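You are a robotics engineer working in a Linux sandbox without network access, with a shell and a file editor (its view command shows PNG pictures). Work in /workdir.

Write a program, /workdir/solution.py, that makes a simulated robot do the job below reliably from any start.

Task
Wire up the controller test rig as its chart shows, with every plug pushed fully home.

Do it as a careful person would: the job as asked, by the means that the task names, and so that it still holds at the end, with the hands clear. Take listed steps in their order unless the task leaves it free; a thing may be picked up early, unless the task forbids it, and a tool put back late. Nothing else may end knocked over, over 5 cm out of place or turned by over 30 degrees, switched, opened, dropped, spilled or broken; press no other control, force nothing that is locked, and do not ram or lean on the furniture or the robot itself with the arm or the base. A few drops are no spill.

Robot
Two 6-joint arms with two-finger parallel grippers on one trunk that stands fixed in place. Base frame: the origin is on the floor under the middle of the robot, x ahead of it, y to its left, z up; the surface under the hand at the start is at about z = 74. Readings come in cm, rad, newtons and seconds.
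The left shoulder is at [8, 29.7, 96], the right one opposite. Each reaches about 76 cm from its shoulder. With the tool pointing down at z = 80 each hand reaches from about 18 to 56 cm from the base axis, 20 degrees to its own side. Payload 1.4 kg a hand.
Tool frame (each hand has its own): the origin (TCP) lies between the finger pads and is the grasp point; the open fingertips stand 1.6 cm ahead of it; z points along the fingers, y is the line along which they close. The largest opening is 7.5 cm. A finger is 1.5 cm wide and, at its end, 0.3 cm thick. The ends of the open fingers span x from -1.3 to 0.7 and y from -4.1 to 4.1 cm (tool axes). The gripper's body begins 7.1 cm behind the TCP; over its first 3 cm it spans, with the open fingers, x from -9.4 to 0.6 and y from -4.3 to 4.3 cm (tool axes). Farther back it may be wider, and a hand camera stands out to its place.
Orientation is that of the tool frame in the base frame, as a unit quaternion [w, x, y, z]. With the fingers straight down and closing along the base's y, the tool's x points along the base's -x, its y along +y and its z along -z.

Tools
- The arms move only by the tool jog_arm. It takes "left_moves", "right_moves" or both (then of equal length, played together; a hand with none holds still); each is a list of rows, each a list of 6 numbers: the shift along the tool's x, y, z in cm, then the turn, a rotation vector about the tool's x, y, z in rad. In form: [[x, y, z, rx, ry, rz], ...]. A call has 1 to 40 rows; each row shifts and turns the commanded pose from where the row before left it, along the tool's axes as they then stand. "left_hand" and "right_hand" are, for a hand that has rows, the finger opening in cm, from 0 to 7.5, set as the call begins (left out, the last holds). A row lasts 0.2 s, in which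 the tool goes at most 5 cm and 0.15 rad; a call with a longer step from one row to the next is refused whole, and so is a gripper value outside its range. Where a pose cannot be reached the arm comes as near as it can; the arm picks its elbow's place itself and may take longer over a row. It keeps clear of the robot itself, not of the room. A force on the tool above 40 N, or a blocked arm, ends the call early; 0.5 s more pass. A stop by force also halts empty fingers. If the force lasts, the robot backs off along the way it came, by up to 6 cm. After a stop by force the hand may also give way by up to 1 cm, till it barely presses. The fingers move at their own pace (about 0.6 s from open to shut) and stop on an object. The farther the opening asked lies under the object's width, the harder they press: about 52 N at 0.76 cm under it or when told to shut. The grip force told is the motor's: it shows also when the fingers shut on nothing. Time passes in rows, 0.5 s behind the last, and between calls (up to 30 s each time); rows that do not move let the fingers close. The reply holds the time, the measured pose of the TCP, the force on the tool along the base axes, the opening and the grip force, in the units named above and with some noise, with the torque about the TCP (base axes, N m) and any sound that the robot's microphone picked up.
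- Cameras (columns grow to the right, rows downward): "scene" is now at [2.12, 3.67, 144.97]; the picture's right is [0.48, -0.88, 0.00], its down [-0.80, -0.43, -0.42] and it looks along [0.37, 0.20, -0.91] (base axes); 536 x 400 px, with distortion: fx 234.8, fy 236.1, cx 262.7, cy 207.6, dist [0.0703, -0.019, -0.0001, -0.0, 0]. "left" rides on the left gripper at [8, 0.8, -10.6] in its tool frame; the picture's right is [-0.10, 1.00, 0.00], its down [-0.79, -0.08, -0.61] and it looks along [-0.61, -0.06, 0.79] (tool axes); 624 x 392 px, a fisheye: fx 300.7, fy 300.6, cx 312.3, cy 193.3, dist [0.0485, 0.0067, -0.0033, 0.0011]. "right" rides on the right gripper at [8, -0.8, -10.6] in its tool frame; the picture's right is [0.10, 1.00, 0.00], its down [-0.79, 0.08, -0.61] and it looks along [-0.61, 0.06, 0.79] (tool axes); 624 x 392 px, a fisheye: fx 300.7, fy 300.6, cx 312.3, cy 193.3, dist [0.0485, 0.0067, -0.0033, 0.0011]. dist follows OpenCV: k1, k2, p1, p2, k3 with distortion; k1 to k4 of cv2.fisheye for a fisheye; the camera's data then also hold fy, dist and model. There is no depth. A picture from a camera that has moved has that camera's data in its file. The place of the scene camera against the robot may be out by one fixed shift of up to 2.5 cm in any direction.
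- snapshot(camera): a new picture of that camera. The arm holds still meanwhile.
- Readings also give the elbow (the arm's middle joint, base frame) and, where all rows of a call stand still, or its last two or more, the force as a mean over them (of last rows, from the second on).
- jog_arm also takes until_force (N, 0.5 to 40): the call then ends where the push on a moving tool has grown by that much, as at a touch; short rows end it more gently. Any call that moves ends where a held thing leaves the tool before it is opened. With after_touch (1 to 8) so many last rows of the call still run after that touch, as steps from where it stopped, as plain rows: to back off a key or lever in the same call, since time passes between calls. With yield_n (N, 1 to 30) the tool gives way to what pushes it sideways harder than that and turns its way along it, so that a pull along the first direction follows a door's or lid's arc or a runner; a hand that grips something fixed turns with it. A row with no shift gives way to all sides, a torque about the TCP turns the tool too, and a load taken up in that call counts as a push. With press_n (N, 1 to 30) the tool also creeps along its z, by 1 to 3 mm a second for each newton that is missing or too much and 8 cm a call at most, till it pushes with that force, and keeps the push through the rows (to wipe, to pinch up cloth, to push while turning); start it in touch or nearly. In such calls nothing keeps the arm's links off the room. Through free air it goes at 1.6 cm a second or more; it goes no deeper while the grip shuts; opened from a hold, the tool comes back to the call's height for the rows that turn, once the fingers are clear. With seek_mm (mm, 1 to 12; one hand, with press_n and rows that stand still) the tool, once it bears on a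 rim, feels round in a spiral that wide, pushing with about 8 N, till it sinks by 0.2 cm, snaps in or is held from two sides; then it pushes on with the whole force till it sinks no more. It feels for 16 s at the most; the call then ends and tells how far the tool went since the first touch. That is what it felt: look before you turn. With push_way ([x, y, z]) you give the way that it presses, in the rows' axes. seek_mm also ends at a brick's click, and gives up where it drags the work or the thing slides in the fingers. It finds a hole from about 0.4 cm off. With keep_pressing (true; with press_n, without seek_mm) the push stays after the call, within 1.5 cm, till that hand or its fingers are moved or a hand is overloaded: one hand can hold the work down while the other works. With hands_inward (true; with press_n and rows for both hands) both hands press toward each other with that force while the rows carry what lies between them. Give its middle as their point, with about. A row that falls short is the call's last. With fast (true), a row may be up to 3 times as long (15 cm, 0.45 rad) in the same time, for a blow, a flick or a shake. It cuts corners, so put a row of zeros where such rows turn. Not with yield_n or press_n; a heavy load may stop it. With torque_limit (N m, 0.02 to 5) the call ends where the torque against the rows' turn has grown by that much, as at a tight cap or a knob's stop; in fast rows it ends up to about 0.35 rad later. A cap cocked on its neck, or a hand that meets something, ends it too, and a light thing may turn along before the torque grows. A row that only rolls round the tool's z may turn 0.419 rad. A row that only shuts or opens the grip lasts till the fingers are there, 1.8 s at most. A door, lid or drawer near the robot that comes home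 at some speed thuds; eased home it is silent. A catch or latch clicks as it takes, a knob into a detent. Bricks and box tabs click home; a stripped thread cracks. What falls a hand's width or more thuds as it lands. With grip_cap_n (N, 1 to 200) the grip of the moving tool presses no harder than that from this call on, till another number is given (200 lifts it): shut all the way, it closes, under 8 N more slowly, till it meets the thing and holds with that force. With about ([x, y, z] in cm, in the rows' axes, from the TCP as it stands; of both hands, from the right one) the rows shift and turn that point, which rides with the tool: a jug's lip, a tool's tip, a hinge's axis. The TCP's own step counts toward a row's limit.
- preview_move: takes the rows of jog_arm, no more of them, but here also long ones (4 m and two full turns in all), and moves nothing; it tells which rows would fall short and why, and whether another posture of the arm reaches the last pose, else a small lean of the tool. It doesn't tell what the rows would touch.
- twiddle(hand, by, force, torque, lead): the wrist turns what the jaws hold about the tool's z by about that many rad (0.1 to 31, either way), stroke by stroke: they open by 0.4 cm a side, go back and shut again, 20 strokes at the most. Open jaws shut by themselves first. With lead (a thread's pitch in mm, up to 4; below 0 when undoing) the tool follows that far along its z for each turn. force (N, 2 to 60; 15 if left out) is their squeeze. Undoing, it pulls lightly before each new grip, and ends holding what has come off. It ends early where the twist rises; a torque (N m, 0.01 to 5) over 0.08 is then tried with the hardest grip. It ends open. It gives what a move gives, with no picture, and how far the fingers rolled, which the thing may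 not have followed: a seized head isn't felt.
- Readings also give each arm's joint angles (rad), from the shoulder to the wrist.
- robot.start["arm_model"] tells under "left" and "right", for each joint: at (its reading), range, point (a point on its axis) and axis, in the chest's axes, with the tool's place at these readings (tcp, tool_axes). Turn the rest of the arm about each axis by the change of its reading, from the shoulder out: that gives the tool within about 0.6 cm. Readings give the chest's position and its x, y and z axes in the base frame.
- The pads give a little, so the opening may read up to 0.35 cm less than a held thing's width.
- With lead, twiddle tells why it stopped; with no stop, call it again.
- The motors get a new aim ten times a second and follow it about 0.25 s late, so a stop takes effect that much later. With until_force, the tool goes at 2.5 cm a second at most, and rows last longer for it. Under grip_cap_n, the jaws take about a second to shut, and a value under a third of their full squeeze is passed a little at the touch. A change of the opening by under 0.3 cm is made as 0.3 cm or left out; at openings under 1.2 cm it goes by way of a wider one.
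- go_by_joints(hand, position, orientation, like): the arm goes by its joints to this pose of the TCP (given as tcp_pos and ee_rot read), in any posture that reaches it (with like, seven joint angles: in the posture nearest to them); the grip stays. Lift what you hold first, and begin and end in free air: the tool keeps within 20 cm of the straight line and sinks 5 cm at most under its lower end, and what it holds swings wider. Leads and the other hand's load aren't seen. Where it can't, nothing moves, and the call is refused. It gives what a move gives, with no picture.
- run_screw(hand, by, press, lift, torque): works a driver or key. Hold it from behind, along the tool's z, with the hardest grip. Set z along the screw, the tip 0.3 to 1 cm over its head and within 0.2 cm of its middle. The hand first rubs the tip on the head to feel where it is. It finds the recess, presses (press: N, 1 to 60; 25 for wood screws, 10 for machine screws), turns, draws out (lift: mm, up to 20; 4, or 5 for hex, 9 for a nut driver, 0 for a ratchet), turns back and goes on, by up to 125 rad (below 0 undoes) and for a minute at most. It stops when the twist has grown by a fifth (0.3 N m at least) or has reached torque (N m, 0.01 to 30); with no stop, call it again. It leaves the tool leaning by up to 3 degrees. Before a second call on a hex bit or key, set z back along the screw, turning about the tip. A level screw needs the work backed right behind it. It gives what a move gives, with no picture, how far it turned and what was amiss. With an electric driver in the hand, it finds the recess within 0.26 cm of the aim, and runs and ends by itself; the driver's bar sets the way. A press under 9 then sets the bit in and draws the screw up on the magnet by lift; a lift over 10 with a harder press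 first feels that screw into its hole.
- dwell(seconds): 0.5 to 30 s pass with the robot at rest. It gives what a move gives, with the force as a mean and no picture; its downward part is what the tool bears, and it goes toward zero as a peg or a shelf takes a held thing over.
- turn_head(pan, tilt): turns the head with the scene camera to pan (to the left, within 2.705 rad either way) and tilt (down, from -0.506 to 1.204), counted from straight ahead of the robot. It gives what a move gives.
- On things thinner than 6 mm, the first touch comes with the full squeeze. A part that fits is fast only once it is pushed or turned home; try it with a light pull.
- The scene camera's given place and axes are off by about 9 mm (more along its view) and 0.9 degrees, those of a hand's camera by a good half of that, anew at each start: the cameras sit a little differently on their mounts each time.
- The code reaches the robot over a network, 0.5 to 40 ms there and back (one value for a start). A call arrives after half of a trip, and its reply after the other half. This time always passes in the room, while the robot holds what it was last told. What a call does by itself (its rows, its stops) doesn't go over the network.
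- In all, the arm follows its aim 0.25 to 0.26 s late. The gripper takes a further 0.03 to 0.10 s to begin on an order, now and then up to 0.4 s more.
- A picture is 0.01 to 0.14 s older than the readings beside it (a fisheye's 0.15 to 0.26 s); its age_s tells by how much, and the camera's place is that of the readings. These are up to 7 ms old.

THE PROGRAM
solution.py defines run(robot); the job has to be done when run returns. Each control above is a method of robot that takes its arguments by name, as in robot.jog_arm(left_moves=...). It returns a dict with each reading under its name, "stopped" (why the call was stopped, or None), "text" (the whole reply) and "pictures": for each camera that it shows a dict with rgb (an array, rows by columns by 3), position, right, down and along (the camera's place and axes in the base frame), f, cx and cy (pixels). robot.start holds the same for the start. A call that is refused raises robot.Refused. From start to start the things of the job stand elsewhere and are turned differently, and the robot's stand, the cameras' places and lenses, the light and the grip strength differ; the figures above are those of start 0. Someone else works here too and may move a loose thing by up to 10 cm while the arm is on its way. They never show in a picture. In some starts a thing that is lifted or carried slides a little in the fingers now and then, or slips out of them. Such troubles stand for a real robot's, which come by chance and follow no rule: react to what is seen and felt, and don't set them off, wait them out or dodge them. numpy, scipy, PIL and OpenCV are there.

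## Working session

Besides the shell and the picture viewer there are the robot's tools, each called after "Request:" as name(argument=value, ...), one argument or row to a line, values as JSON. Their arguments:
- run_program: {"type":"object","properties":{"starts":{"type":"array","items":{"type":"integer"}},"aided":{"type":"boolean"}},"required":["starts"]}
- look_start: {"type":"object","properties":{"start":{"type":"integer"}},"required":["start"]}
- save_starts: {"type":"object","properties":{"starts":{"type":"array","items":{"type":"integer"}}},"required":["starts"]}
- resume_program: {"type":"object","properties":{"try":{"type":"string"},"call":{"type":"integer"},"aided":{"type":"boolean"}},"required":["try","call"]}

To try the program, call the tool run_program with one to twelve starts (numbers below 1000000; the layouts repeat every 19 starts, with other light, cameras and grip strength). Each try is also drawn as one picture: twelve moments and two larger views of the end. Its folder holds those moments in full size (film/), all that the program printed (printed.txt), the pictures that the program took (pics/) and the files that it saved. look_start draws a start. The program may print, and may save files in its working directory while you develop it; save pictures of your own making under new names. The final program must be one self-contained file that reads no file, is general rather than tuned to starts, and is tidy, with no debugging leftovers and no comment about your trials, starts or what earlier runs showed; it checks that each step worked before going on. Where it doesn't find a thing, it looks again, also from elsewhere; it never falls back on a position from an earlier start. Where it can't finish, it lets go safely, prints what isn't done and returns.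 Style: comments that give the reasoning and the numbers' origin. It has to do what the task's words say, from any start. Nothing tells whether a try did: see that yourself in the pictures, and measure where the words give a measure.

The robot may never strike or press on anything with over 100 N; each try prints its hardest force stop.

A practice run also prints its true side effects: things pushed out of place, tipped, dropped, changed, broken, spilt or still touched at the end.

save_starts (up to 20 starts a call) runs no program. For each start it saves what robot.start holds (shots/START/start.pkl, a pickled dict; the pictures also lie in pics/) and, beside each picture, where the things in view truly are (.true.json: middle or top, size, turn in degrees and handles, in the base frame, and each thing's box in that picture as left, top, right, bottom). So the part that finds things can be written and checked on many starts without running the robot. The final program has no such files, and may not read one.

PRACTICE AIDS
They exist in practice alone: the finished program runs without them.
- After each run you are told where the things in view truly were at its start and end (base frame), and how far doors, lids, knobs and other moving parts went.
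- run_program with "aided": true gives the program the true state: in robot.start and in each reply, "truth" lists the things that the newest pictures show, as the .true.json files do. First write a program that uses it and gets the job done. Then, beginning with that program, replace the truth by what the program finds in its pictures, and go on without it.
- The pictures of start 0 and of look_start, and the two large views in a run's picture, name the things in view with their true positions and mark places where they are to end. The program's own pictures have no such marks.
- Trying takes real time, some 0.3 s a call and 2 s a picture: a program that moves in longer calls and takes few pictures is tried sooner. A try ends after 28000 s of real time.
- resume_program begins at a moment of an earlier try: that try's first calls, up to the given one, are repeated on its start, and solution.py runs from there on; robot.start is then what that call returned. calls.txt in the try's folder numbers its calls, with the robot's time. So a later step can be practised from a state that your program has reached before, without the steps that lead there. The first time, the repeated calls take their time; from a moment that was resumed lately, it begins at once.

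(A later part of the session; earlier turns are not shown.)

```bash
cd /workdir && cat src/p4_room.py src/p5_job.py
```

```text
# ---------------------------------------------------------------- room for the hand

LOOKING = 3.0       # the fingers' opening while the hands look at the bench
WALL = 35.6         # the side wall, beside the dock (rig frame)


def hand_points(opening):
    """Points on the hand's outside in the tool frame: fingers, rail, camera and wrist."""
    half = opening / 2
    far_edge = np.array([(-.58, half + .3, 1.6), (-2.66, half + .7, -1), (-4, half + 1, -2.2),
                         (-6.5, half + 1.6, -3.8), (-9.4, half + 2.7, -5.5), (-9.4, 4.3, -9.5)])
    points = np.vstack([np.linspace(far_edge[:-1], far_edge[1:], 6).reshape(-1, 3),
                        [(.55, half + .3, 1.6), (.6, half + 2.7, -6.5), (.6, 4.3, -9.5),
                         (10.2, 2.3, -12.5), (8.7, 2.3, -14), (-11.5, 3, -15), (.5, 3.5, -26)]])
    return np.vstack([points, points * [1, -1, 1]])


def hand_fits(tool, opening):
    """Whether the hand keeps off the wall, the fronts and what stands 2 cm behind them."""
    x, y, z = place(tool, hand_points(opening)).T
    hits = (y > WALL) | ((x > 2) & (z < 15))
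    for left, right, top, _ in FRONTS:
        hits |= (x > -.1) & (y < left + .3) & (y > right - .3) & (z < top + .2)
    return not hits.any()


class Plug:
    """A plug as it was last seen, with the pictures that both hands took of the bench then."""

    def __init__(self, name, where, pictures, socket=None):
        self.name, self.kind, self.pose, self.pictures = name, KINDS[name], where, pictures
        self.socket = socket        # the socket that it hangs in, if it isn't on the mat

    def at(self, back):
        return place(self.pose, [-back, 0, 0])


class Grip:
    """A way to take a plug: the hand's lean (degrees), and how far behind the shoulder
    the fingers' lowest corner comes down. A reversed hand faces the plug's cord."""

    def __init__(self, lean, back, reverse=False):
        self.lean, self.back, self.reverse = lean, back, reverse
        self.room = 0.0             # free width (cm) beside the plug, where the fingertips go
        self.straddles = False      # whether another cord would run between the fingers
        self.shed = 0.0             # how far to draw the plug back from under a cord on its nose

    def measure(self, plug, cords):
        """Note what lies in this grip's way; cords are points in the plug's level frame."""
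        along, across = cords[:, 0], abs(cords[:, 1]) - plug.kind.width / 2
        middle = -self.back + (.55 - self.lean / 70) * (-1 if self.reverse else 1)
        self.room = across[abs(along - middle) < .9].min(initial=3.0)
        self.straddles = bool(((across < .1) & (along > middle - 1.8) & (along < middle + 1.1)).any())
        nose = along[(across < .1) & (along > middle) & (along < plug.kind.tip + .6)]
        self.shed = plug.kind.tip + 1 - nose.min() if len(nose) else 0.0

    def opening(self, kind):
        # Each finger needs its 0.3 cm of thickness and some air out of the room beside the plug.
        return kind.width + 2 * np.clip(.55 * (self.room - .3), .3, .8)

    def tool(self, plug, above=0.0):
        axes = hand_axes(self.lean, yaw_of(plug.pose) + np.pi * self.reverse)
        corner = plug.at(self.back) + [0, 0, above - plug.kind.height / 2]
        tool = pose(corner - axes @ CORNER, axes)
        # Leant backward, the fingers' other corner is the lower one.
        tool[2, 3] += 1.13 * max(0, -np.sin(np.radians(self.lean)))
        return tool


def fill_hulls(picture, solids):
    """A mask of the pixels that these convex solids (rig frame) cover, and 2 px round them."""
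    mask = np.zeros(picture.grey.shape, np.uint8)
    for solid in solids:
        cv2.fillConvexPoly(mask, cv2.convexHull(picture.pixels(solid).round().astype(np.int32)), 1)
    return cv2.dilate(mask, np.ones((5, 5)))


def cords_near(plug):
    """Points of the other plugs and cords round a plug, in its level frame.

    Plugged cords hang up to 3 cm over the mat, so one picture would misplace them.
    A point counts where both hands' cameras show the same colour, or can't see it.
    """
    kind = plug.kind
    grid = np.stack(np.meshgrid(np.arange(-6, 3, .1), np.arange(-4, 4.05, .1), np.arange(MAT + .2, .3, .35)), -1)
    grid = grid.reshape(len(grid), -1, 3)
    points = place(pose([*plug.pose[:2, 3], 0], heading(yaw_of(plug.pose))), grid)
    own = [place(plug.pose, part) for part in kind.parts + [cone(-kind.length, .3, -6, .5)]]
    shown, blind = [], []
    for picture in plug.pictures:
        uv = picture.pixels(points).astype(np.float32)
        tips, roots = finger_parts(LOOKING)
        masks = [picture.leads[colour] for colour in COLOURS] + [
            fill_hulls(picture, solids) for solids in (own, [place(picture.tool, part) for part in tips + roots])]
        *colours, behind_own, behind_hand = (cv2.remap(mask, uv, None, cv2.INTER_LINEAR) > .4 for mask in masks)
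        shown.append([seen & ~(behind_own & (colour == kind.colour)) for colour, seen in zip(COLOURS, colours)])
        blind.append([behind_own & colours[COLOURS.index(kind.colour)] | behind_hand | ~picture.holds(uv)])
    shown, blind = np.array(shown), np.array(blind)
    taken = ((shown | blind).all(0) & shown.any(0)).any(0)
    # Nothing else can be inside the plug or under it.
    taken &= (abs(grid[..., 1]) > kind.width / 2) | (grid[..., 0] > 0) | (grid[..., 2] > plug.pose[2, 3] + kind.height / 2)
    return grid[taken & (points[..., 0] < -.3)]


# ---------------------------------------------------------------- handling one plug

class Errand:
    """One arm takes one plug, and pushes it into a socket or lays it down elsewhere."""

    def __init__(self, arm, plug, grip):
        self.arm, self.plug, self.grip, self.kind = arm, plug, grip, plug.kind
        self.held = None            # the plug's pose in the tool frame
        self.picture = None         # the last picture of it there

    def way_in(self):
        """Down to the plug. The hand comes in from the front, since the robot's stand overhangs the mat."""
        over = self.grip.tool(self.plug, 5.0)
        over[0, 3] = max(over[0, 3], min(over[0, 3] + 4, -11))
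        high = nudged(over, [min(0, -7 - over[0, 3]), 0, 6, 0, 0, 0])
        return high, over, self.grip.tool(self.plug, 1.7), self.grip.tool(self.plug)

    def confirm(self):
        """From above the plug: is it still where it was seen? Someone may have moved it."""
        picture = self.arm.look()
        if not self.plug.socket:
            where, share = fit_lying(picture, self.kind, self.plug.pose, (12, 8, 5, 3, 2, 1.5))
            log(self.arm, 'confirm', picture.marks, round(share, 2), D(difference(where, self.plug.pose)))  #DBG
            if share > .5 and np.linalg.norm(where[:3, 3] - self.plug.pose[:3, 3]) > .3:
                self.plug.pose = where
        self.refit(picture)

    def refit(self, picture):
        if self.plug.socket:
            where, share = fit_plugged(picture, self.kind, self.plug.socket)
        else:
            where, share = fit_near(picture, self.kind, self.plug.pose, (.7, .3, .01, .03, .3),
                                    self.arm.reading("finger_gap"), (12, 8, 5, 3, 2, 1.5))
        log(self.arm, 'refit', picture.marks, round(share, 2), D(difference(where, self.plug.pose)))  #DBG
        if share < .4 or abs(where[2, 3] - self.plug.pose[2, 3]) > .6:
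            raise Trouble("the plug is no longer where it was seen")
        self.plug.pose = where

    def off_aim(self, above):
        """How far the fingers are from their place: along the plug, across it and upward."""
        corners = [place(tool, CORNER) for tool in (self.arm.tool(), self.grip.tool(self.plug, above))]
        return (corners[0] - corners[1]) @ heading(yaw_of(self.plug.pose))

    def take(self):
        arm, kind = self.arm, self.kind
        opening = self.grip.opening(kind)
        arm.move(*self.way_in()[:2], opening=opening)
        self.confirm()
        play = (opening - kind.width) / 2
        for above in (1.7, .8):
            for _ in range(4):
                arm.move(self.grip.tool(self.plug, above), pace=2.0)
                self.refit(arm.look())
                along, across, _ = self.off_aim(above)
                log(arm, 'hover', above, self.off_aim(above))  #DBG
                if abs(across) < .35 * play and abs(along) < .15 * (1 + above):
                    break
        self.touch_down()
        gap = arm.grip(0)
        log(arm, 'gap', gap, kind.width)  #DBG
        # The pads give by about 0.1 cm; a cord caught beside the plug would add 0.4.
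        if not -.3 < gap - kind.width < .12:
            raise Trouble("the fingers did not shut on the plug alone")
        # The jaws have centred the plug and lined it up; its place along them has stayed.
        picture = arm.look()
        held = inverse(picture.tool) @ self.plug.pose
        middle = place(held, [-self.grip.back, 0, 0]) * [1, 0, 1]
        along, across = held[:3, 0] * [1, 0, 1], np.array([0, np.sign(held[1, 1]), 0])
        along /= np.linalg.norm(along)
        self.held = pose(middle + self.grip.back * along, np.c_[along, across, np.cross(along, across)])
        self.watch(picture)
        log(arm, 'held', place(inverse(self.held), CORNER))  #DBG

    def touch_down(self):
        """The plugs are 1 cm high, so the fingertips have to come within 2 mm of the mat."""
        arm = self.arm
        for _ in range(3):
            drop = np.clip(self.off_aim(0)[2] - .08, 0, 1.3)
            arm.send([nudged(arm.command, [0, 0, -drop, 0, 0, 0])], pace=.3)
            self.refit(arm.look())
            log(arm, 'down', self.off_aim(0), arm.reading('ft_force'))  #DBG
            # On the way down the joints' friction reads as up to 7 N. More is the mat, which
            # gives 5 N for each mm, and fingers that press on it would jam as they shut.
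            pressing = arm.reading("ft_force")[2]
            if pressing > 9:
                arm.send([nudged(arm.command, [0, 0, (pressing - 3) / 50, 0, 0, 0])])
            if pressing > 9 or self.off_aim(0)[2] < .18:
                break

    def watch(self, picture=None):
        """See how the plug sits in the fingers now; returns its pose in the rig frame."""
        kind = self.kind
        if self.arm.reading("finger_gap") < kind.width - .45:
            self.held = None
            raise Trouble("the plug slipped out of the fingers")
        picture = self.picture = picture or self.arm.look()

        def fit(held, reaches):
            # The jaws fix it sideways, but it can slide and pivot between them.
            return fit_near(picture, kind, picture.tool @ held, (.04, .2, .005, .1, .01), kind.width + .1, reaches)

        where, share = fit(self.held, (5, 3, 2, 1.5))
        if share < .6:
            guesses = [nudged(pose(axes=turn([0, pitch, 0])) @ self.held, [shift, 0, 0, 0, 0, 0])
                       for pitch in (-.25, 0, .25) for shift in (-.5, 0, .5)]
            moved, better = max((fit(guess, (8, 5, 3, 2, 1.5)) for guess in guesses), key=lambda fit: fit[1])
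            if better > share + .15:
                where, share = moved, better
        if share < .3:
            raise Trouble("the plug can't be made out in the fingers")
        self.held = inverse(picture.tool) @ where
        log(self.arm, 'watch', picture.marks, round(share, 2), 'sh', where[:3, 3], 'rot', D(difference(where, pose()))[3:], 'c', place(inverse(self.held), CORNER))  #DBG
        return where

    def snagged(self, socket):
        """Whether another lead's cord rides on the plug; the fingers would pinch it against the device."""
        kind = self.kind
        x, y, z = np.meshgrid(np.linspace(-kind.length, kind.tip, 12), np.linspace(-.4, .4, 8) * kind.width,
                              kind.height / 2 + np.array([.15, .4]))
        points = place(self.picture.tool @ self.held, np.stack([x, y, z], -1).reshape(8, -1, 3))
        # The supply's own front is blue.
        others = set(COLOURS) - {kind.colour, "blue" if socket == "12 V" else None}
        log(self.arm, 'snag', max((self.picture.sample(self.picture.leads[colour], points) > .6).mean() for colour in others))  #DBG
        return any((self.picture.sample(self.picture.leads[colour], points) > .6).mean() > .12 for colour in others)

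    def holding(self, where):
        """The tool's pose that puts the plug at this pose."""
        return where @ inverse(self.held)

    def lift(self, height):
        """Raise the plug to a height, and forward from under the stand's edge."""
        start = self.arm.tool()
        rise = height - (start @ self.held)[2, 3]
        drawn = nudged(start, np.r_[-self.grip.shed * self.plug.pose[:2, 0], .2, 0, 0, 0])
        if self.grip.shed and self.arm.reaches(drawn):
            self.arm.move(nudged(start, [0, 0, .3, 0, 0, 0]), drawn, pace=1.0, rest=0)
            start = drawn
        ahead = np.clip(-11 - start[0, 3], 0, 4)
        self.arm.move(nudged(start, [0, 0, 1.5, 0, 0, 0]), nudged(start, [ahead, 0, rise, 0, 0, 0]), pace=1.5)
        self.watch()

    def before(self, socket, gap, height=0.0):
        """The tool's pose that holds the plug's tip this far before a socket."""
        return self.holding(pose([-gap - self.kind.tip, SOCKETS[socket][0], height]))

    def tip_offset(self, where, socket):
        return place(where, [self.kind.tip, 0, 0]) - [0, SOCKETS[socket][0], 0]

    def insert(self, socket, height):
        """Carry the plug to its socket at this height and push it home."""
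        arm = self.arm
        if not self.plug.socket:
            self.lift(height)
            self.check_grip(socket)
            arm.move(self.before(socket, 2.5, height), pace=2.5)
            self.watch()
        # The tip's height is seen least well, so the later tries aim higher and lower.
        for rise in (0, .18, -.18):
            self.check_grip(socket)
            arm.move(self.before(socket, 1.3, rise), pace=1.0)
            self.watch()
            if self.snagged(socket):
                raise Trouble("another cord has caught on the plug")
            for _ in range(4):
                arm.move(self.before(socket, .5, rise), pace=.5)
                if np.linalg.norm(self.tip_offset(self.watch(), socket)[1:] - [0, rise]) < .12:
                    break
            if self.push(socket, rise):
                return
        raise Trouble(f"the plug did not go home in {socket}")

    def check_grip(self, socket):
        seated = self.before(socket, -self.kind.tip)
        # Leant by over 52 degrees, the hand would put its camera on the mat.
        if not hand_fits(seated, self.kind.width) or -seated[2, 2] < np.cos(np.radians(52)):
            raise Trouble("with this grip the hand would meet the rig")

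    def push(self, socket, rise):
        """Push with a growing force till the plug snaps home; returns whether it did."""
        arm, y = self.arm, SOCKETS[socket][0]
        arm.sounds = ""
        arm.send([arm.aim(self.before(socket, -.35, rise))], pace=.2)
< truncated lines 289-302 >
....reading('ft_force'), stopped)  #DBG
            # In its mouth, a plug comes to within 0.6 cm of home at 12 N.
            if "snap" in arm.sounds or stopped or (force >= 12 and where[0, 3] < -.75):
                break
        # A little of the push stays, so that easing off doesn't pull the plug out again.
        rest = self.holding(pose([where[0, 3], y, 0] + trim))
        arm.send([arm.loaded(rest, np.array([1.5, 0, 0]), self.held[:3, 3])], pace=1.5)
        log(arm, 'RESULT', socket, arm.sounds, force, where[:3, 3] - [0, y, 0], arm.reading('ft_force'))  #DBG
        return "snap" in arm.sounds and "pop" not in arm.sounds

    def lay(self, where, height):
        """Carry the plug at this height, and set it down with the hand leant as it took it."""
        arm = self.arm
        tool = pose(axes=hand_axes(self.grip.lean, yaw_of(where) + np.pi * self.grip.reverse))
        lowest = min(place(tool @ self.held, self.kind.parts[0])[:, 2].min(),
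                     place(tool, [CORNER, CORNER * [-1, 1, 1]])[:, 2].min())
        tool[:3, 3] = np.r_[where[:2, 3] - (tool @ self.held)[:2, 3], MAT - lowest]
        arm.move(nudged(tool, [0, 0, max(.6, height - where[2, 3]), 0, 0, 0]), pace=2.5)
        arm.look()
        arm.move(nudged(tool, [0, 0, .8, 0, 0, 0]), pace=1.5)
        drop = arm.look().tool[2, 3] - tool[2, 3] - .15
        arm.send([nudged(arm.command, [0, 0, -drop, 0, 0, 0])], pace=.3)

    def let_go(self):
        """Open, and rise clear of the plug and the devices."""
        arm = self.arm
        if arm.reading("finger_gap") < self.kind.width + .5:
            arm.grip(self.kind.width + 1.2)
        self.held = None
        here = arm.tool()
        if here[2, 3] < 6:
            ahead = np.clip(-11 - here[0, 3], -.3, 4)
            arm.send([arm.aim(nudged(here, step)) for step in
                      ([0, 0, 1.5, 0, 0, 0], [ahead, 0, max(2, 3 - here[2, 3]), 0, 0, 0],
                       [np.clip(here[0, 3] + ahead, -11, -7) - here[0, 3], 0, 9 - here[2, 3], 0, 0, 0])], pace=2.0, rest=0)


# Force (N) and the radius (cm) of a small circling that helps the tip into the mouth.
PUSHES = [(4, .15), (8, .2), (12, .15), (16, .15), (19, .2), (22, .2), (25, .25), (28, .25)]


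# ---------------------------------------------------------------- the job

WIRING = {"HEADSET": "audio", "AUDIO": "audio", "DATA": "slim", "PAD 2": "wide",
          "POWER": "barrel", "12 V": "barrel", "VIDEO": "video", "IN": "video"}
# Where the hands look from: x, y (to each hand's side) and lean. The second view shows the sockets.
VIEWS = [(-16.5, 16, 3), (-9, 14, 3), (-17, 23, -10), (-12, 12, -12)]


def path_gap(point, path):
    """The distance from a point to a polyline on the mat, and the x where it is least."""
    spots = np.linspace(path[:-1], path[1:], 30).reshape(-1, 2)
    gaps = np.linalg.norm(spots - point[:2], axis=1)
    return gaps.min(), spots[gaps.argmin(), 0]


class Job:
    def __init__(self, robot):
        self.robot = robot
        self.arms = [Arm(robot, "left"), Arm(robot, "right")]
        self.wiring = WIRING
        self.home = set()
        self.setbacks = []          # (kind, place, grip) of each try that failed, or laid a plug aside
        self.pictures = []

    def open_sockets(self, name):
        return sorted((s for s in self.wiring if self.wiring[s] == name and s not in self.home),
                      key=lambda s: SOCKETS[s][0])

    def look_round(self, view):
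        x, y, lean = view
        # The arm that worked last goes first, to make way.
        for arm in sorted(self.arms, key=lambda arm: arm.tool()[2, 3]):
            with contextlib.suppress(Trouble):
                arm.move(pose([x, y * arm.sign, 20], hand_axes(lean)), opening=LOOKING)
        return [picture for picture in (arm.look() for arm in self.arms) if picture.marks >= 5]

    def check_sockets(self, pictures):
        """Renew which plugs are home; returns those that hang in their socket only part way."""
        loose = []
        for socket, name in self.wiring.items():
            fits = [(*fit_plugged(p, KINDS[name], socket), p) for p in pictures]
            where, share, _ = max(fits, key=lambda fit: fit[1] - .01 * abs(fit[2].pose[1, 3] - fit[0][1, 3]))
            log(self.arms[0], 'check', socket, round(share, 2), where[:3, 3] - [0, SOCKETS[socket][0], 0])  #DBG
            # A plug that has not snapped in stands 0.3 cm or more proud.
            if share > .55 and where[0, 3] > -.2:
                self.home.add(socket)
            elif share > .55:
                self.home.discard(socket)
                loose.append(Plug(name, where, pictures, socket))
            elif share < .3:
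                self.home.discard(socket)
        return loose

    def survey(self):
        """The plugs that are not home yet, looked for from more places until none is missing."""
        found, loose = [], []
        self.pictures = []
        for view in VIEWS:
            pictures = self.look_round(view)
            self.pictures += pictures
            if view is VIEWS[1] and pictures:
                loose = self.check_sockets(pictures)
            for picture in pictures:
                for colour in COLOURS:
                    found += [(share - .006 * abs(where[1, 3] - picture.pose[1, 3]), Plug(name, where, pictures))
                              for share, name, where in find_plugs(picture, colour) if where[0, 3] < -.5]
            plugs = list(loose)
            for _, plug in sorted(found, key=lambda fit: -fit[0]):
                wanted = len(self.open_sockets(plug.name)) - sum(other.name == plug.name for other in plugs)
                if wanted > 0 and all(axis_gap(plug.pose, other.pose) > .8 for other in plugs):
                    plugs.append(plug)
            if len(plugs) + len(self.home) == len(self.wiring) and (plugs or view is VIEWS[1]):
                break
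        log(self.arms[0], 'SURVEY', VIEWS.index(view), [p.marks for p in self.pictures], ' '.join('%s(%.1f,%.1f,%+.0f)' % (p.name, *p.pose[:2, 3], np.degrees(yaw_of(p.pose))) for p in plugs))  #DBG
        return plugs

    def cord_path(self, plug, socket):
        """Roughly where a plug's cord will run from its socket: straight out, then to the lead's bend."""
        picture = min(plug.pictures, key=lambda picture: abs(picture.pose[1, 3] - plug.pose[1, 3]))
        shown = picture.sample(picture.leads[plug.kind.colour], ABOVE) > .5
        behind = shown & (TOP_X < -15)
        y = SOCKETS[socket][0]
        return np.array([(0, y), (-6.5, y), (-20, TOP_Y[behind].mean() if behind.any() else plug.pose[1, 3])])

    @staticmethod
    def covered(point, path):
        """How much (0..1) a cord on this path would be in the way of a grip at this point."""
        gap, x = path_gap(point, path)
        # Near its socket the cord hangs in the air, where the fingers are thicker.
        return np.clip(np.interp(x, [-14, -8], [1.8, 3.0]) - gap, 0, 1)

    def arm_for(self, *ys):
        return self.arms[0] if np.mean(ys) > self.arms[0].frame[1, 3] else self.arms[1]

    def choose(self, plugs):
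        """The best next errand and its socket, or None for a plug that is to be laid elsewhere first."""
        sockets = {}
        for name in KINDS:
            alike = sorted((p for p in plugs if p.name == name and not p.socket), key=lambda p: p.pose[1, 3])
            free = [s for s in self.open_sockets(name) if s not in [p.socket for p in plugs]]
            if len(alike) < len(free):
                free.sort(key=lambda s: min([abs(SOCKETS[s][0] - p.pose[1, 3]) for p in alike] + [99]))
            sockets.update(zip(alike, free))
        sockets.update({plug: plug.socket for plug in plugs if plug.socket})
        paths = {plug: self.cord_path(plug, socket) for plug, socket in sockets.items()}
        cover = {(plug, other): self.covered(other.at(2), paths[plug])
                 for plug in paths for other in paths if other is not plug}
        options = []
        for plug, socket in sockets.items():
            cords = cords_near(plug)
            covers = sum(share for (first, _), share in cover.items() if first is plug)
            blocks = max([share for (_, second), share in cover.items() if second is plug] + [0])
            direct = [Grip(lean, back) for lean in (40, 36, 32) for back in (1.9, 2.2, 1.6)]
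            aside = [Grip(lean, back, reverse) for lean in (10, -15) for back, reverse in
                     ((1.9, False), (1.3, False), (2.6, False), (.9, True))] * (not plug.socket)
            for grip in direct + aside:
                grip.measure(plug, cords)
                tool = grip.tool(plug)
                seated = pose([0, SOCKETS[socket][0], 0]) @ inverse(plug.pose) @ tool
                turned = abs(np.arctan2(-tool[0, 1], tool[1, 1]))
                if not hand_fits(tool, grip.opening(plug.kind)) or turned > (1.1 if grip in direct else 1.9):
                    continue
                cost = min(15, 12 * np.exp(.8 - 4 * grip.room)) + .5 * abs(grip.back - 1.9)
                cost += sum(1 + 3 * (vars(grip)["back"] == other.back and grip.lean == other.lean)
                            for name, spot, other in self.setbacks
                            if name == plug.name and np.linalg.norm(spot - plug.pose[:3, 3]) < 2)
                if grip in aside:
                    cost += 6 - 2.5 * blocks + abs(grip.lean - 10) / 25 + grip.reverse
                    cost += 1.5 * sum(name == plug.name and other.lean < 20 for name, _, other in self.setbacks)
                    options.append((cost, plug, grip, socket, False))
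                # 0.25 cm of margin for the grip landing nearer to the shoulder than planned.
                elif hand_fits(nudged(seated, [.25, 0, 0, 0, 0, 0]), plug.kind.width + 1.2):
                    cost += 10 * grip.straddles + 2 * (grip.shed > 0)
                    cost += 5 * covers - .7 * blocks + (40 - grip.lean) / 10 - .02 * plug.pose[0, 3]
                    options.append((cost, plug, grip, socket, True))
        for cost, plug, grip, socket, direct in sorted(options, key=lambda option: option[0]):
            errand = Errand(self.arm_for(plug.pose[1, 3], SOCKETS[socket][0]), plug, grip)
            self.make_way(errand.arm)
            if errand.arm.reaches(*errand.way_in()):
                others = [path for other, path in paths.items() if other is not plug]
                spot = None if direct else self.free_spot(plug, socket, others)
                log(errand.arm, 'CHOSEN', plug.name, socket, direct, 'cost %.1f room %.2f %s shed %.1f' % (cost, grip.room, grip.straddles, grip.shed), grip.lean, grip.back, grip.reverse, None if direct else spot[:3, 3])  #DBG
                draw_top(self, plugs, paths, plug, spot)  #DBG
                return errand, socket, spot
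        draw_top(self, plugs, paths, None, None)  #DBG
        return None

    def free_spot(self, plug, socket, paths):
        """Where to lay a plug: facing the rig, near its socket, clear of all cords now and later."""
        taken = np.zeros(TOP_X.shape, bool)
        for picture in self.pictures[:2]:
            near = abs(TOP_Y - picture.pose[1, 3]) < 20
            for colour in set(COLOURS) - {plug.kind.colour}:
                taken |= near & (picture.sample(picture.leads[colour], ABOVE) > .5)
        free = cv2.distanceTransform((~taken).astype(np.uint8), cv2.DIST_L2, 3) / TOP_RES
        paths = paths + [np.array([(0, SOCKETS[s][0]), (-10, SOCKETS[s][0])]) for s in self.home]

        def cost(spot):
            x, y = spot
            clear = free[round(-x * TOP_RES):round((3.5 - x) * TOP_RES), round((40 - y) * TOP_RES)].min()
            return (4 * max(0, plug.kind.width / 2 + 1.6 - clear) + .06 * abs(y - SOCKETS[socket][0])
                    + .08 * np.hypot(x - plug.pose[0, 3], y - plug.pose[1, 3])
                    + 3 * sum(self.covered(np.array([x - 2, y]), path) for path in paths))

        x, y = min(((x, y) for x in np.arange(-11, -3.9, 1.0) for y in np.arange(-30, 27, .5)), key=cost)
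        return pose([x, y, MAT + plug.kind.height / 2])

    def make_way(self, arm):
        """Send the other arm to its own side."""
        other = self.arms[self.arms[0] is arm]
        goal = pose([-14, 26 if other.side == "left" else -40, 22], hand_axes(5))
        if np.linalg.norm(difference(goal, other.tool())[:3]) > 3:
            other.move(goal, rest=0)

    def carry_height(self, start, end):
        """As low as may be, so that a plug that slips has little way to fall; but over plugged cords."""
        low, high = min(start, end) - 2, max(start, end) + 2
        return 1.7 if any(low < SOCKETS[socket][0] < high for socket in self.home) else 0.0

    def do(self, errand, socket, spot):
        plug = errand.plug
        setback = (plug.name, plug.pose[:3, 3], errand.grip)
        try:
            errand.take()
            if spot is None:
                errand.insert(socket, self.carry_height(plug.pose[1, 3], SOCKETS[socket][0]))
                self.home.add(socket)
            else:
                self.setbacks.append(setback)
                height = self.carry_height(plug.pose[1, 3], spot[1, 3]) or -1.0
                errand.lift(height)
                if errand.grip.reverse:
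                    # The wrist can't swing a reversed plug all the way round in one go.
                    spot = spot @ pose([-1.5, 0, 0], heading(np.copysign(1.6, yaw_of(plug.pose))))
                errand.lay(spot, height)
        except Trouble as trouble:
            print(f"{plug.kind.colour} lead: {trouble}")
            self.setbacks.append(setback)
            if errand.held is not None:
                where = errand.arm.tool() @ errand.held
                spot = pose([min(where[0, 3], -6), where[1, 3], MAT + plug.kind.height / 2], heading(yaw_of(where)))
                with contextlib.suppress(Trouble):
                    errand.lay(spot, where[2, 3])
        errand.let_go()

    def run(self):
        for arm in self.arms:
            # Leant forward, a hand's camera sees the whole bench past its fingers.
            arm.send([pose([32, 28 * arm.sign, 97], hand_axes(20))], rest=0)
        for arm in self.arms:
            places = [([34, y, 93], 35) for y in ((22, 30, 12) if arm.side == "left" else (-6, 2, -16))]
            if not arm.find_rig(places):
                print("Not done: the test rig was not found.")
                return
            arm.move(pose([-14, 26 if arm.side == "left" else -40, 22], hand_axes(5)), rest=0, opening=3.0)
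        for _ in range(30):
            plugs = self.survey()
            choice = self.choose(plugs)
            if choice is None:
                break
            self.do(*choice)
        missing = [socket for socket in self.wiring if socket not in self.home]
        print("Not done: no plug is home in " + ", ".join(missing) if missing else "All plugs are home.")


def run(robot):
    Job(robot).run()
```

```bash
cd /workdir && cat src/p1_view.py
```

```text
import contextlib
import copy
import functools

import cv2
import numpy as np
from scipy.ndimage import gaussian_filter1d, map_coordinates
from scipy.optimize import least_squares
from scipy.spatial import ConvexHull
from scipy.spatial.transform import Rotation


# ---------------------------------------------------------------- geometry

def turn(vector):
    return Rotation.from_rotvec(vector).as_matrix()


def pose(position=(0, 0, 0), axes=np.eye(3)):
    matrix = np.eye(4)
    matrix[:3, :3], matrix[:3, 3] = axes, position
    return matrix


def place(matrix, points):
    return np.asarray(points, float) @ matrix[:3, :3].T + matrix[:3, 3]


def nudged(matrix, step):
    """The pose shifted by step[:3] and turned about its own origin by step[3:]."""
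    return pose(matrix[:3, 3] + step[:3], turn(step[3:]) @ matrix[:3, :3])


def difference(target, origin):
    """The step that nudges origin onto target."""
    spin = Rotation.from_matrix(target[:3, :3] @ origin[:3, :3].T).as_rotvec()
    return np.r_[target[:3, 3] - origin[:3, 3], spin]


def heading(yaw):
    return turn([0, 0, yaw])


def yaw_of(matrix):
    return np.arctan2(matrix[1, 0], matrix[0, 0])


def hand_axes(lean, yaw=0.0):
    """Fingers down, then leant forward (degrees) and swung about the vertical (rad)."""
    return heading(yaw) @ turn([0, -np.radians(lean), 0]) @ np.diag([-1.0, 1.0, -1.0])


inverse = np.linalg.inv
COLOURS = ("green", "yellow", "red", "blue")


class Picture:
    """A camera's picture with its lens; pose is where the camera is taken to be.

    mat is the colour in which this camera shows the grey mat: its cast, which is taken out.
    """

    def __init__(self, data, mat=(110, 110, 110)):
        self.level = float(np.mean(mat))
        self.rgb = np.ascontiguousarray(data["rgb"] * (self.level / np.array(mat)), np.float32)
        self.grey = cv2.cvtColor(self.rgb, cv2.COLOR_RGB2GRAY)
        axes = np.array([data["right"], data["down"], data["along"]], float).T
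        self.read = pose(data["position"], Rotation.from_matrix(axes).as_matrix())
        self.pose = self.read.copy()
        self.focal = np.array([data["f"], data.get("fy", data["f"])])
        self.centre = np.array([data["cx"], data["cy"]])
        self.dist = np.r_[data.get("dist", []), np.zeros(5)]
        self.fisheye = data.get("model") == "fisheye"

    def pixels(self, points, camera=None):
        camera = self.pose if camera is None else camera
        q = (np.asarray(points, float) - camera[:3, 3]) @ camera[:3, :3]
        k = self.dist
        if self.fisheye:
            r = np.hypot(q[..., 0], q[..., 1]) + 1e-9
            t = np.arctan2(r, q[..., 2])
            gain = t * np.polyval([k[3], k[2], k[1], k[0], 1], t * t) / r
        else:
            depth = np.maximum(q[..., 2], 1e-3)
            r2 = np.minimum((q[..., 0] ** 2 + q[..., 1] ** 2) / depth ** 2, 3.0)
            gain = np.polyval([k[4], k[1], k[0], 1], r2) / depth
        return q[..., :2] * gain[..., None] * self.focal + self.centre

    def tint(self, colour):
        """How strongly each pixel shows a lead's colour; grey things give about 0."""
        r, g, b = np.moveaxis(self.rgb, -1, 0)
        return {"green": g - np.maximum(r, b), "yellow": np.minimum(r, g) - b,
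                "red": r - np.maximum(g, b), "blue": b - np.maximum(r, g)}[colour]

    def leads(self):
        """For each colour, how surely (0..1) a pixel belongs to that lead, in light or shade.

        Against the brightness, greys have a tint under 0.1 and the leads one over 0.3,
        or 0.17 where a plug's top mirrors the room.
        """
        brightness = self.rgb.max(2) + .15 * self.level
        return {colour: np.clip((self.tint(colour) / brightness - .1) / .2, 0, 1) for colour in COLOURS}

    def holds(self, uv, margin=2):
        size = np.array(self.grey.shape[::-1]) - 1
        return np.all((uv > margin) & (uv < size - margin), axis=-1)

    def sample(self, image, points, camera=None):
        uv = self.pixels(points, camera).astype(np.float32)
        return cv2.remap(image, uv[..., 0], uv[..., 1], cv2.INTER_CUBIC)


# ---------------------------------------------------------------- the rig's front
# The four devices stand in a row with their fronts in one plane. The rig frame
# has its origin in the mouth of PAD 2, x into the devices, y to the left, z up.
# The sizes (cm) are those of the equipment, taken from rectified close-ups;
# where the rig stands is found anew in every picture.

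MAT = -3.2
# left edge, right edge, top edge, grey value
FRONTS = [(29.85, 12.35, 2.75, 45), (11.8, -11.8, 2.9, 140),
          (-12.65, -20.5, 6.3, 60), (-21.2, -32.9, 2.7, 42)]
# y, and the width and height of the mouth (equal: it is round)
SOCKETS = {"HEADSET": (23.5, .42, .42), "DATA": (17.2, .92, .34),
           "AUDIO": (9.2, .42, .42), "PAD 1": (4.6, 1.29, .54), "PAD 2": (0.0, 1.29, .54),
           "POWER": (-4.6, .62, .62), "VIDEO": (-9.2, 1.49, .54),
           "12 V": (-16.56, .62, .62), "IN": (-24.95, 1.49, .54)}
# text, y, z, width, height
LABELS = [("HEADSET", 23.47, 1.81, 4.10, .61), ("DATA", 17.18, 1.82, 2.78, .80),
          ("DOCK", 21.16, -1.85, 3.81, .96), ("AUDIO", 9.22, 1.82, 3.45, .78),
          ("PAD", 5.15, 1.81, 2.41, .87), ("PAD", .55, 1.81, 2.41, .87),
          ("2", -1.39, 1.82, .66, .87), ("POWER", -4.57, 1.81, 3.50, .66),
          ("VIDEO", -9.14, 1.82, 3.50, .79), ("SUPPLY", -16.58, 3.31, 4.62, .87),
          ("12", -15.95, 1.83, 1.35, .97), ("V", -17.49, 1.81, .87, 1.02),
          ("IN", -24.92, 1.82, 1.23, 1.05), ("MONITOR", -27.12, -1.85, 4.95, .80)]
DISPLAY = (-16.58, 4.99, 5.99, 1.56)
RES = 20            # px per cm of the drawing: what a hand camera resolves from 15 cm
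TOP_LEFT = (36.0, 11.0)
PLANE_Y, PLANE_Z = np.meshgrid(TOP_LEFT[0] - np.arange(76 * RES) / RES,
                               TOP_LEFT[1] - np.arange(19 * RES) / RES)
PLANE = np.stack([np.zeros_like(PLANE_Y), PLANE_Y, PLANE_Z], axis=-1)


def lettering(word):
    """The ink (0..1) of a word in bold capitals, cut to its outline."""
    ink = np.zeros((160, 110 * len(word) + 60), np.uint8)
    cv2.putText(ink, word, (20, 120), cv2.FONT_HERSHEY_SIMPLEX, 4, 255, 16, cv2.LINE_AA)
    left, top, width, height = cv2.boundingRect(ink)
    return ink[top:top + height, left:left + width].astype(np.float32) / 255


def draw_front():
    """A grey drawing of the fronts, and the boxes (y, z, width, height) of its landmarks."""
    def cover(y, z, width, height):
        dy, dz = abs(PLANE_Y - y) - width / 2, abs(PLANE_Z - z) - height / 2
        outside = np.hypot(PLANE_Y - y, PLANE_Z - z) - width / 2 if width == height else np.maximum(dy, dz)
        return np.clip(0.5 - outside * RES, 0, 1)

    def paint(share, grey):
        drawing[:] += share * (grey - drawing)

    drawing = np.full(PLANE_Y.shape, 90, np.float32)
    marks = []
    for left, right, top, grey in FRONTS:
        paint(cover((left + right) / 2, (top + MAT) / 2, left - right, top - MAT), grey)
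    light = drawing > 100
    for y, width, height in SOCKETS.values():
        paint(cover(y, 0, width + .16, height + .16), 110)
        paint(cover(y, 0, width, height), 28)
        marks.append((y, 0, width + .7, height + .7))
    for text, y, z, width, height in LABELS:
        ink = cv2.GaussianBlur(np.pad(lettering(text), 10), (0, 0), 2)
        rows, columns = np.array(ink.shape) - 20
        u = (y - PLANE_Y) / width * columns + columns / 2 + 9.5
        v = (z - PLANE_Z) / height * rows + rows / 2 + 9.5
        paint(cv2.remap(ink, u.astype(np.float32), v.astype(np.float32), cv2.INTER_LINEAR),
              np.where(light, 28, 170))
        marks.append((y, z, width + .4, height + .5))
    paint(cover(*DISPLAY), 18)
    y, z, width, height = DISPLAY
    marks += [(y + side * (width / 2 - .3), z, 1.4, height + .5) for side in (1, -1)]
    return drawing, marks


def window(box, grow=0):
    """The part of the drawing that a box covers, grown by some pixels."""
    y, z, width, height = box
    u, v = round((TOP_LEFT[0] - y) * RES), round((TOP_LEFT[1] - z) * RES)
    du, dv = round(width * RES / 2) + grow, round(height * RES / 2) + grow
    return slice(v - dv, v + dv + 1), slice(u - du, u + du + 1)


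DRAWING, MARKS = draw_front()


def summit(before, at, after):
    """Where a parabola through three neighbouring values peaks."""
    return (before - after) / (2 * np.minimum(before - 2 * at + after, -1e-9))


def match_marks(picture, reach):
    """For each landmark in view: its correlation at all shifts up to reach (px)."""
    maps = {}
    for box in MARKS:
        if picture.holds(picture.pixels(PLANE[window(box)][[0, -1], [0, -1]])).all():
            # The drawing is blurred as much as the camera's 0.8 px blur this spot of the front.
            uv = picture.pixels([0, *box[:2]] + np.diag([0, 1.0, 1.0]))
            blur = np.clip(.8 * RES / np.linalg.norm(uv[1:] - uv[0], axis=1), .7, 6)
            drawn = cv2.GaussianBlur(DRAWING[window(box, 12)], (0, 0), blur[0], sigmaY=blur[1])[12:-12, 12:-12]
            seen = picture.sample(picture.grey, PLANE[window(box, reach)])
            maps[box] = cv2.matchTemplate(seen, drawn, cv2.TM_CCOEFF_NORMED)
    return maps


def peak_shift(scores):
    """The best shift (y, z in cm) in a correlation map and its score, 0 if on the rim."""
    v, u = np.unravel_index(scores.argmax(), scores.shape)
    reach = len(scores) // 2
    if max(abs(u - reach), abs(v - reach)) == reach:
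        return np.zeros(2), 0.0
    shift = reach - np.array([u + summit(*scores[v, u - 1:u + 2]), v + summit(*scores[v - 1:v + 2, u])])
    return shift / RES, scores[v, u]


def locate(picture, slack=(1.0, 0.04)):
    """Refine picture.pose from the landmarks on the fronts; returns how many agree.

    slack is how far (cm, rad) the given pose may be out.
    """
    prior = picture.pose.copy()
    weights = 1 / np.repeat(slack, 3)
    # All landmarks vote for one shift first, since alike sockets repeat every 4.6 cm.
    maps = match_marks(picture, 4 * RES)
    if len(maps) < 4:
        return 0
    votes = sum(np.maximum(cv2.dilate(m, np.ones((7, 7))), 0) ** 3 for m in maps.values())
    picture.pose[1:3, 3] -= peak_shift(cv2.GaussianBlur(votes, (0, 0), 2))[0]
    step = difference(picture.pose, prior)
    for reach, least, spread in ((20, .7, 1.5), (14, .65, 1.0), (7, .65, .3), (4, .7, .15)):
        points, seen, trust = [], [], []
        for box, scores in match_marks(picture, reach).items():
            shift, score = peak_shift(scores)
            if score > least:
                points.append([0, box[0], box[1]])
                seen.append(picture.pixels(np.r_[0, box[:2] + shift]))
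                # A half hidden landmark correlates worse and its peak is less sure.
                trust.append(min(1.0, .1 / (1 - score + 1e-6)))
        if len(points) < 4:
            picture.pose = prior
            return 0
        trust = np.array(trust)[:, None] / spread

        def misses(x):
            return picture.pixels(points, nudged(prior, x)) - seen

        for _ in range(3):
            soft = trust / np.sqrt(1 + ((misses(step) * trust) ** 2).sum(1, keepdims=True) / 4)
            step = least_squares(lambda x: np.r_[(misses(x) * soft).ravel(), x * weights], step, method="lm").x
        picture.pose = nudged(prior, step)
    return int((np.linalg.norm(misses(step), axis=1) < .6).sum())


def search_front(picture):
    """Locate a picture with no idea where the rig stands; returns how many landmarks agree.

    The tester's white front with its five sockets is looked for on upright planes
    at all distances, a little turned and tilted, since the wrist may be out by 6 degrees.
    """
    coarse = 5
    box = window((0, .4, 22.6, 4.4))
    template = cv2.GaussianBlur(DRAWING, (0, 0), 4)[box][::RES // coarse, ::RES // coarse]
    y, z = np.meshgrid(np.arange(50, -50, -1 / coarse), np.arange(9, -9, -1 / coarse))
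    plane = np.stack([0 * y, y, z], axis=-1)
    # A faint checker keeps blank areas, whose correlation is 0 / 0, from winning.
    checker = (np.indices(y.shape).sum(0) % 2 * 4).astype(np.float32)
    eye = picture.read[:3, 3]
    trials = []
    for distance in np.geomspace(18, 50, 24):
        for yaw in np.radians([-16, -8, 0, 8, 16]):
            for roll in np.radians([-5, -2.5, 0, 2.5, 5]):
                frame = pose([*eye[:2], 77], heading(yaw) @ turn([roll, 0, 0])) @ pose([distance, 0, 0])
                seen = picture.sample(picture.grey, plane, inverse(frame) @ picture.read)
                seen = cv2.GaussianBlur(seen, (0, 0), .8) + checker
                scores = cv2.matchTemplate(seen, template, cv2.TM_CCOEFF_NORMED)
                _, score, _, (u, v) = cv2.minMaxLoc(scores)
                trials.append((score, frame @ pose(plane[v, u] - PLANE[box][0, 0])))
    results = []
    for _, frame in sorted(trials, key=lambda trial: -trial[0])[:6]:
        picture.pose = inverse(frame) @ picture.read
        locate(picture, (5.0, .15))
        results.append((locate(picture, (5.0, .15)), picture.pose))
    count, picture.pose = max(results, key=lambda result: result[0])
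    return count
```

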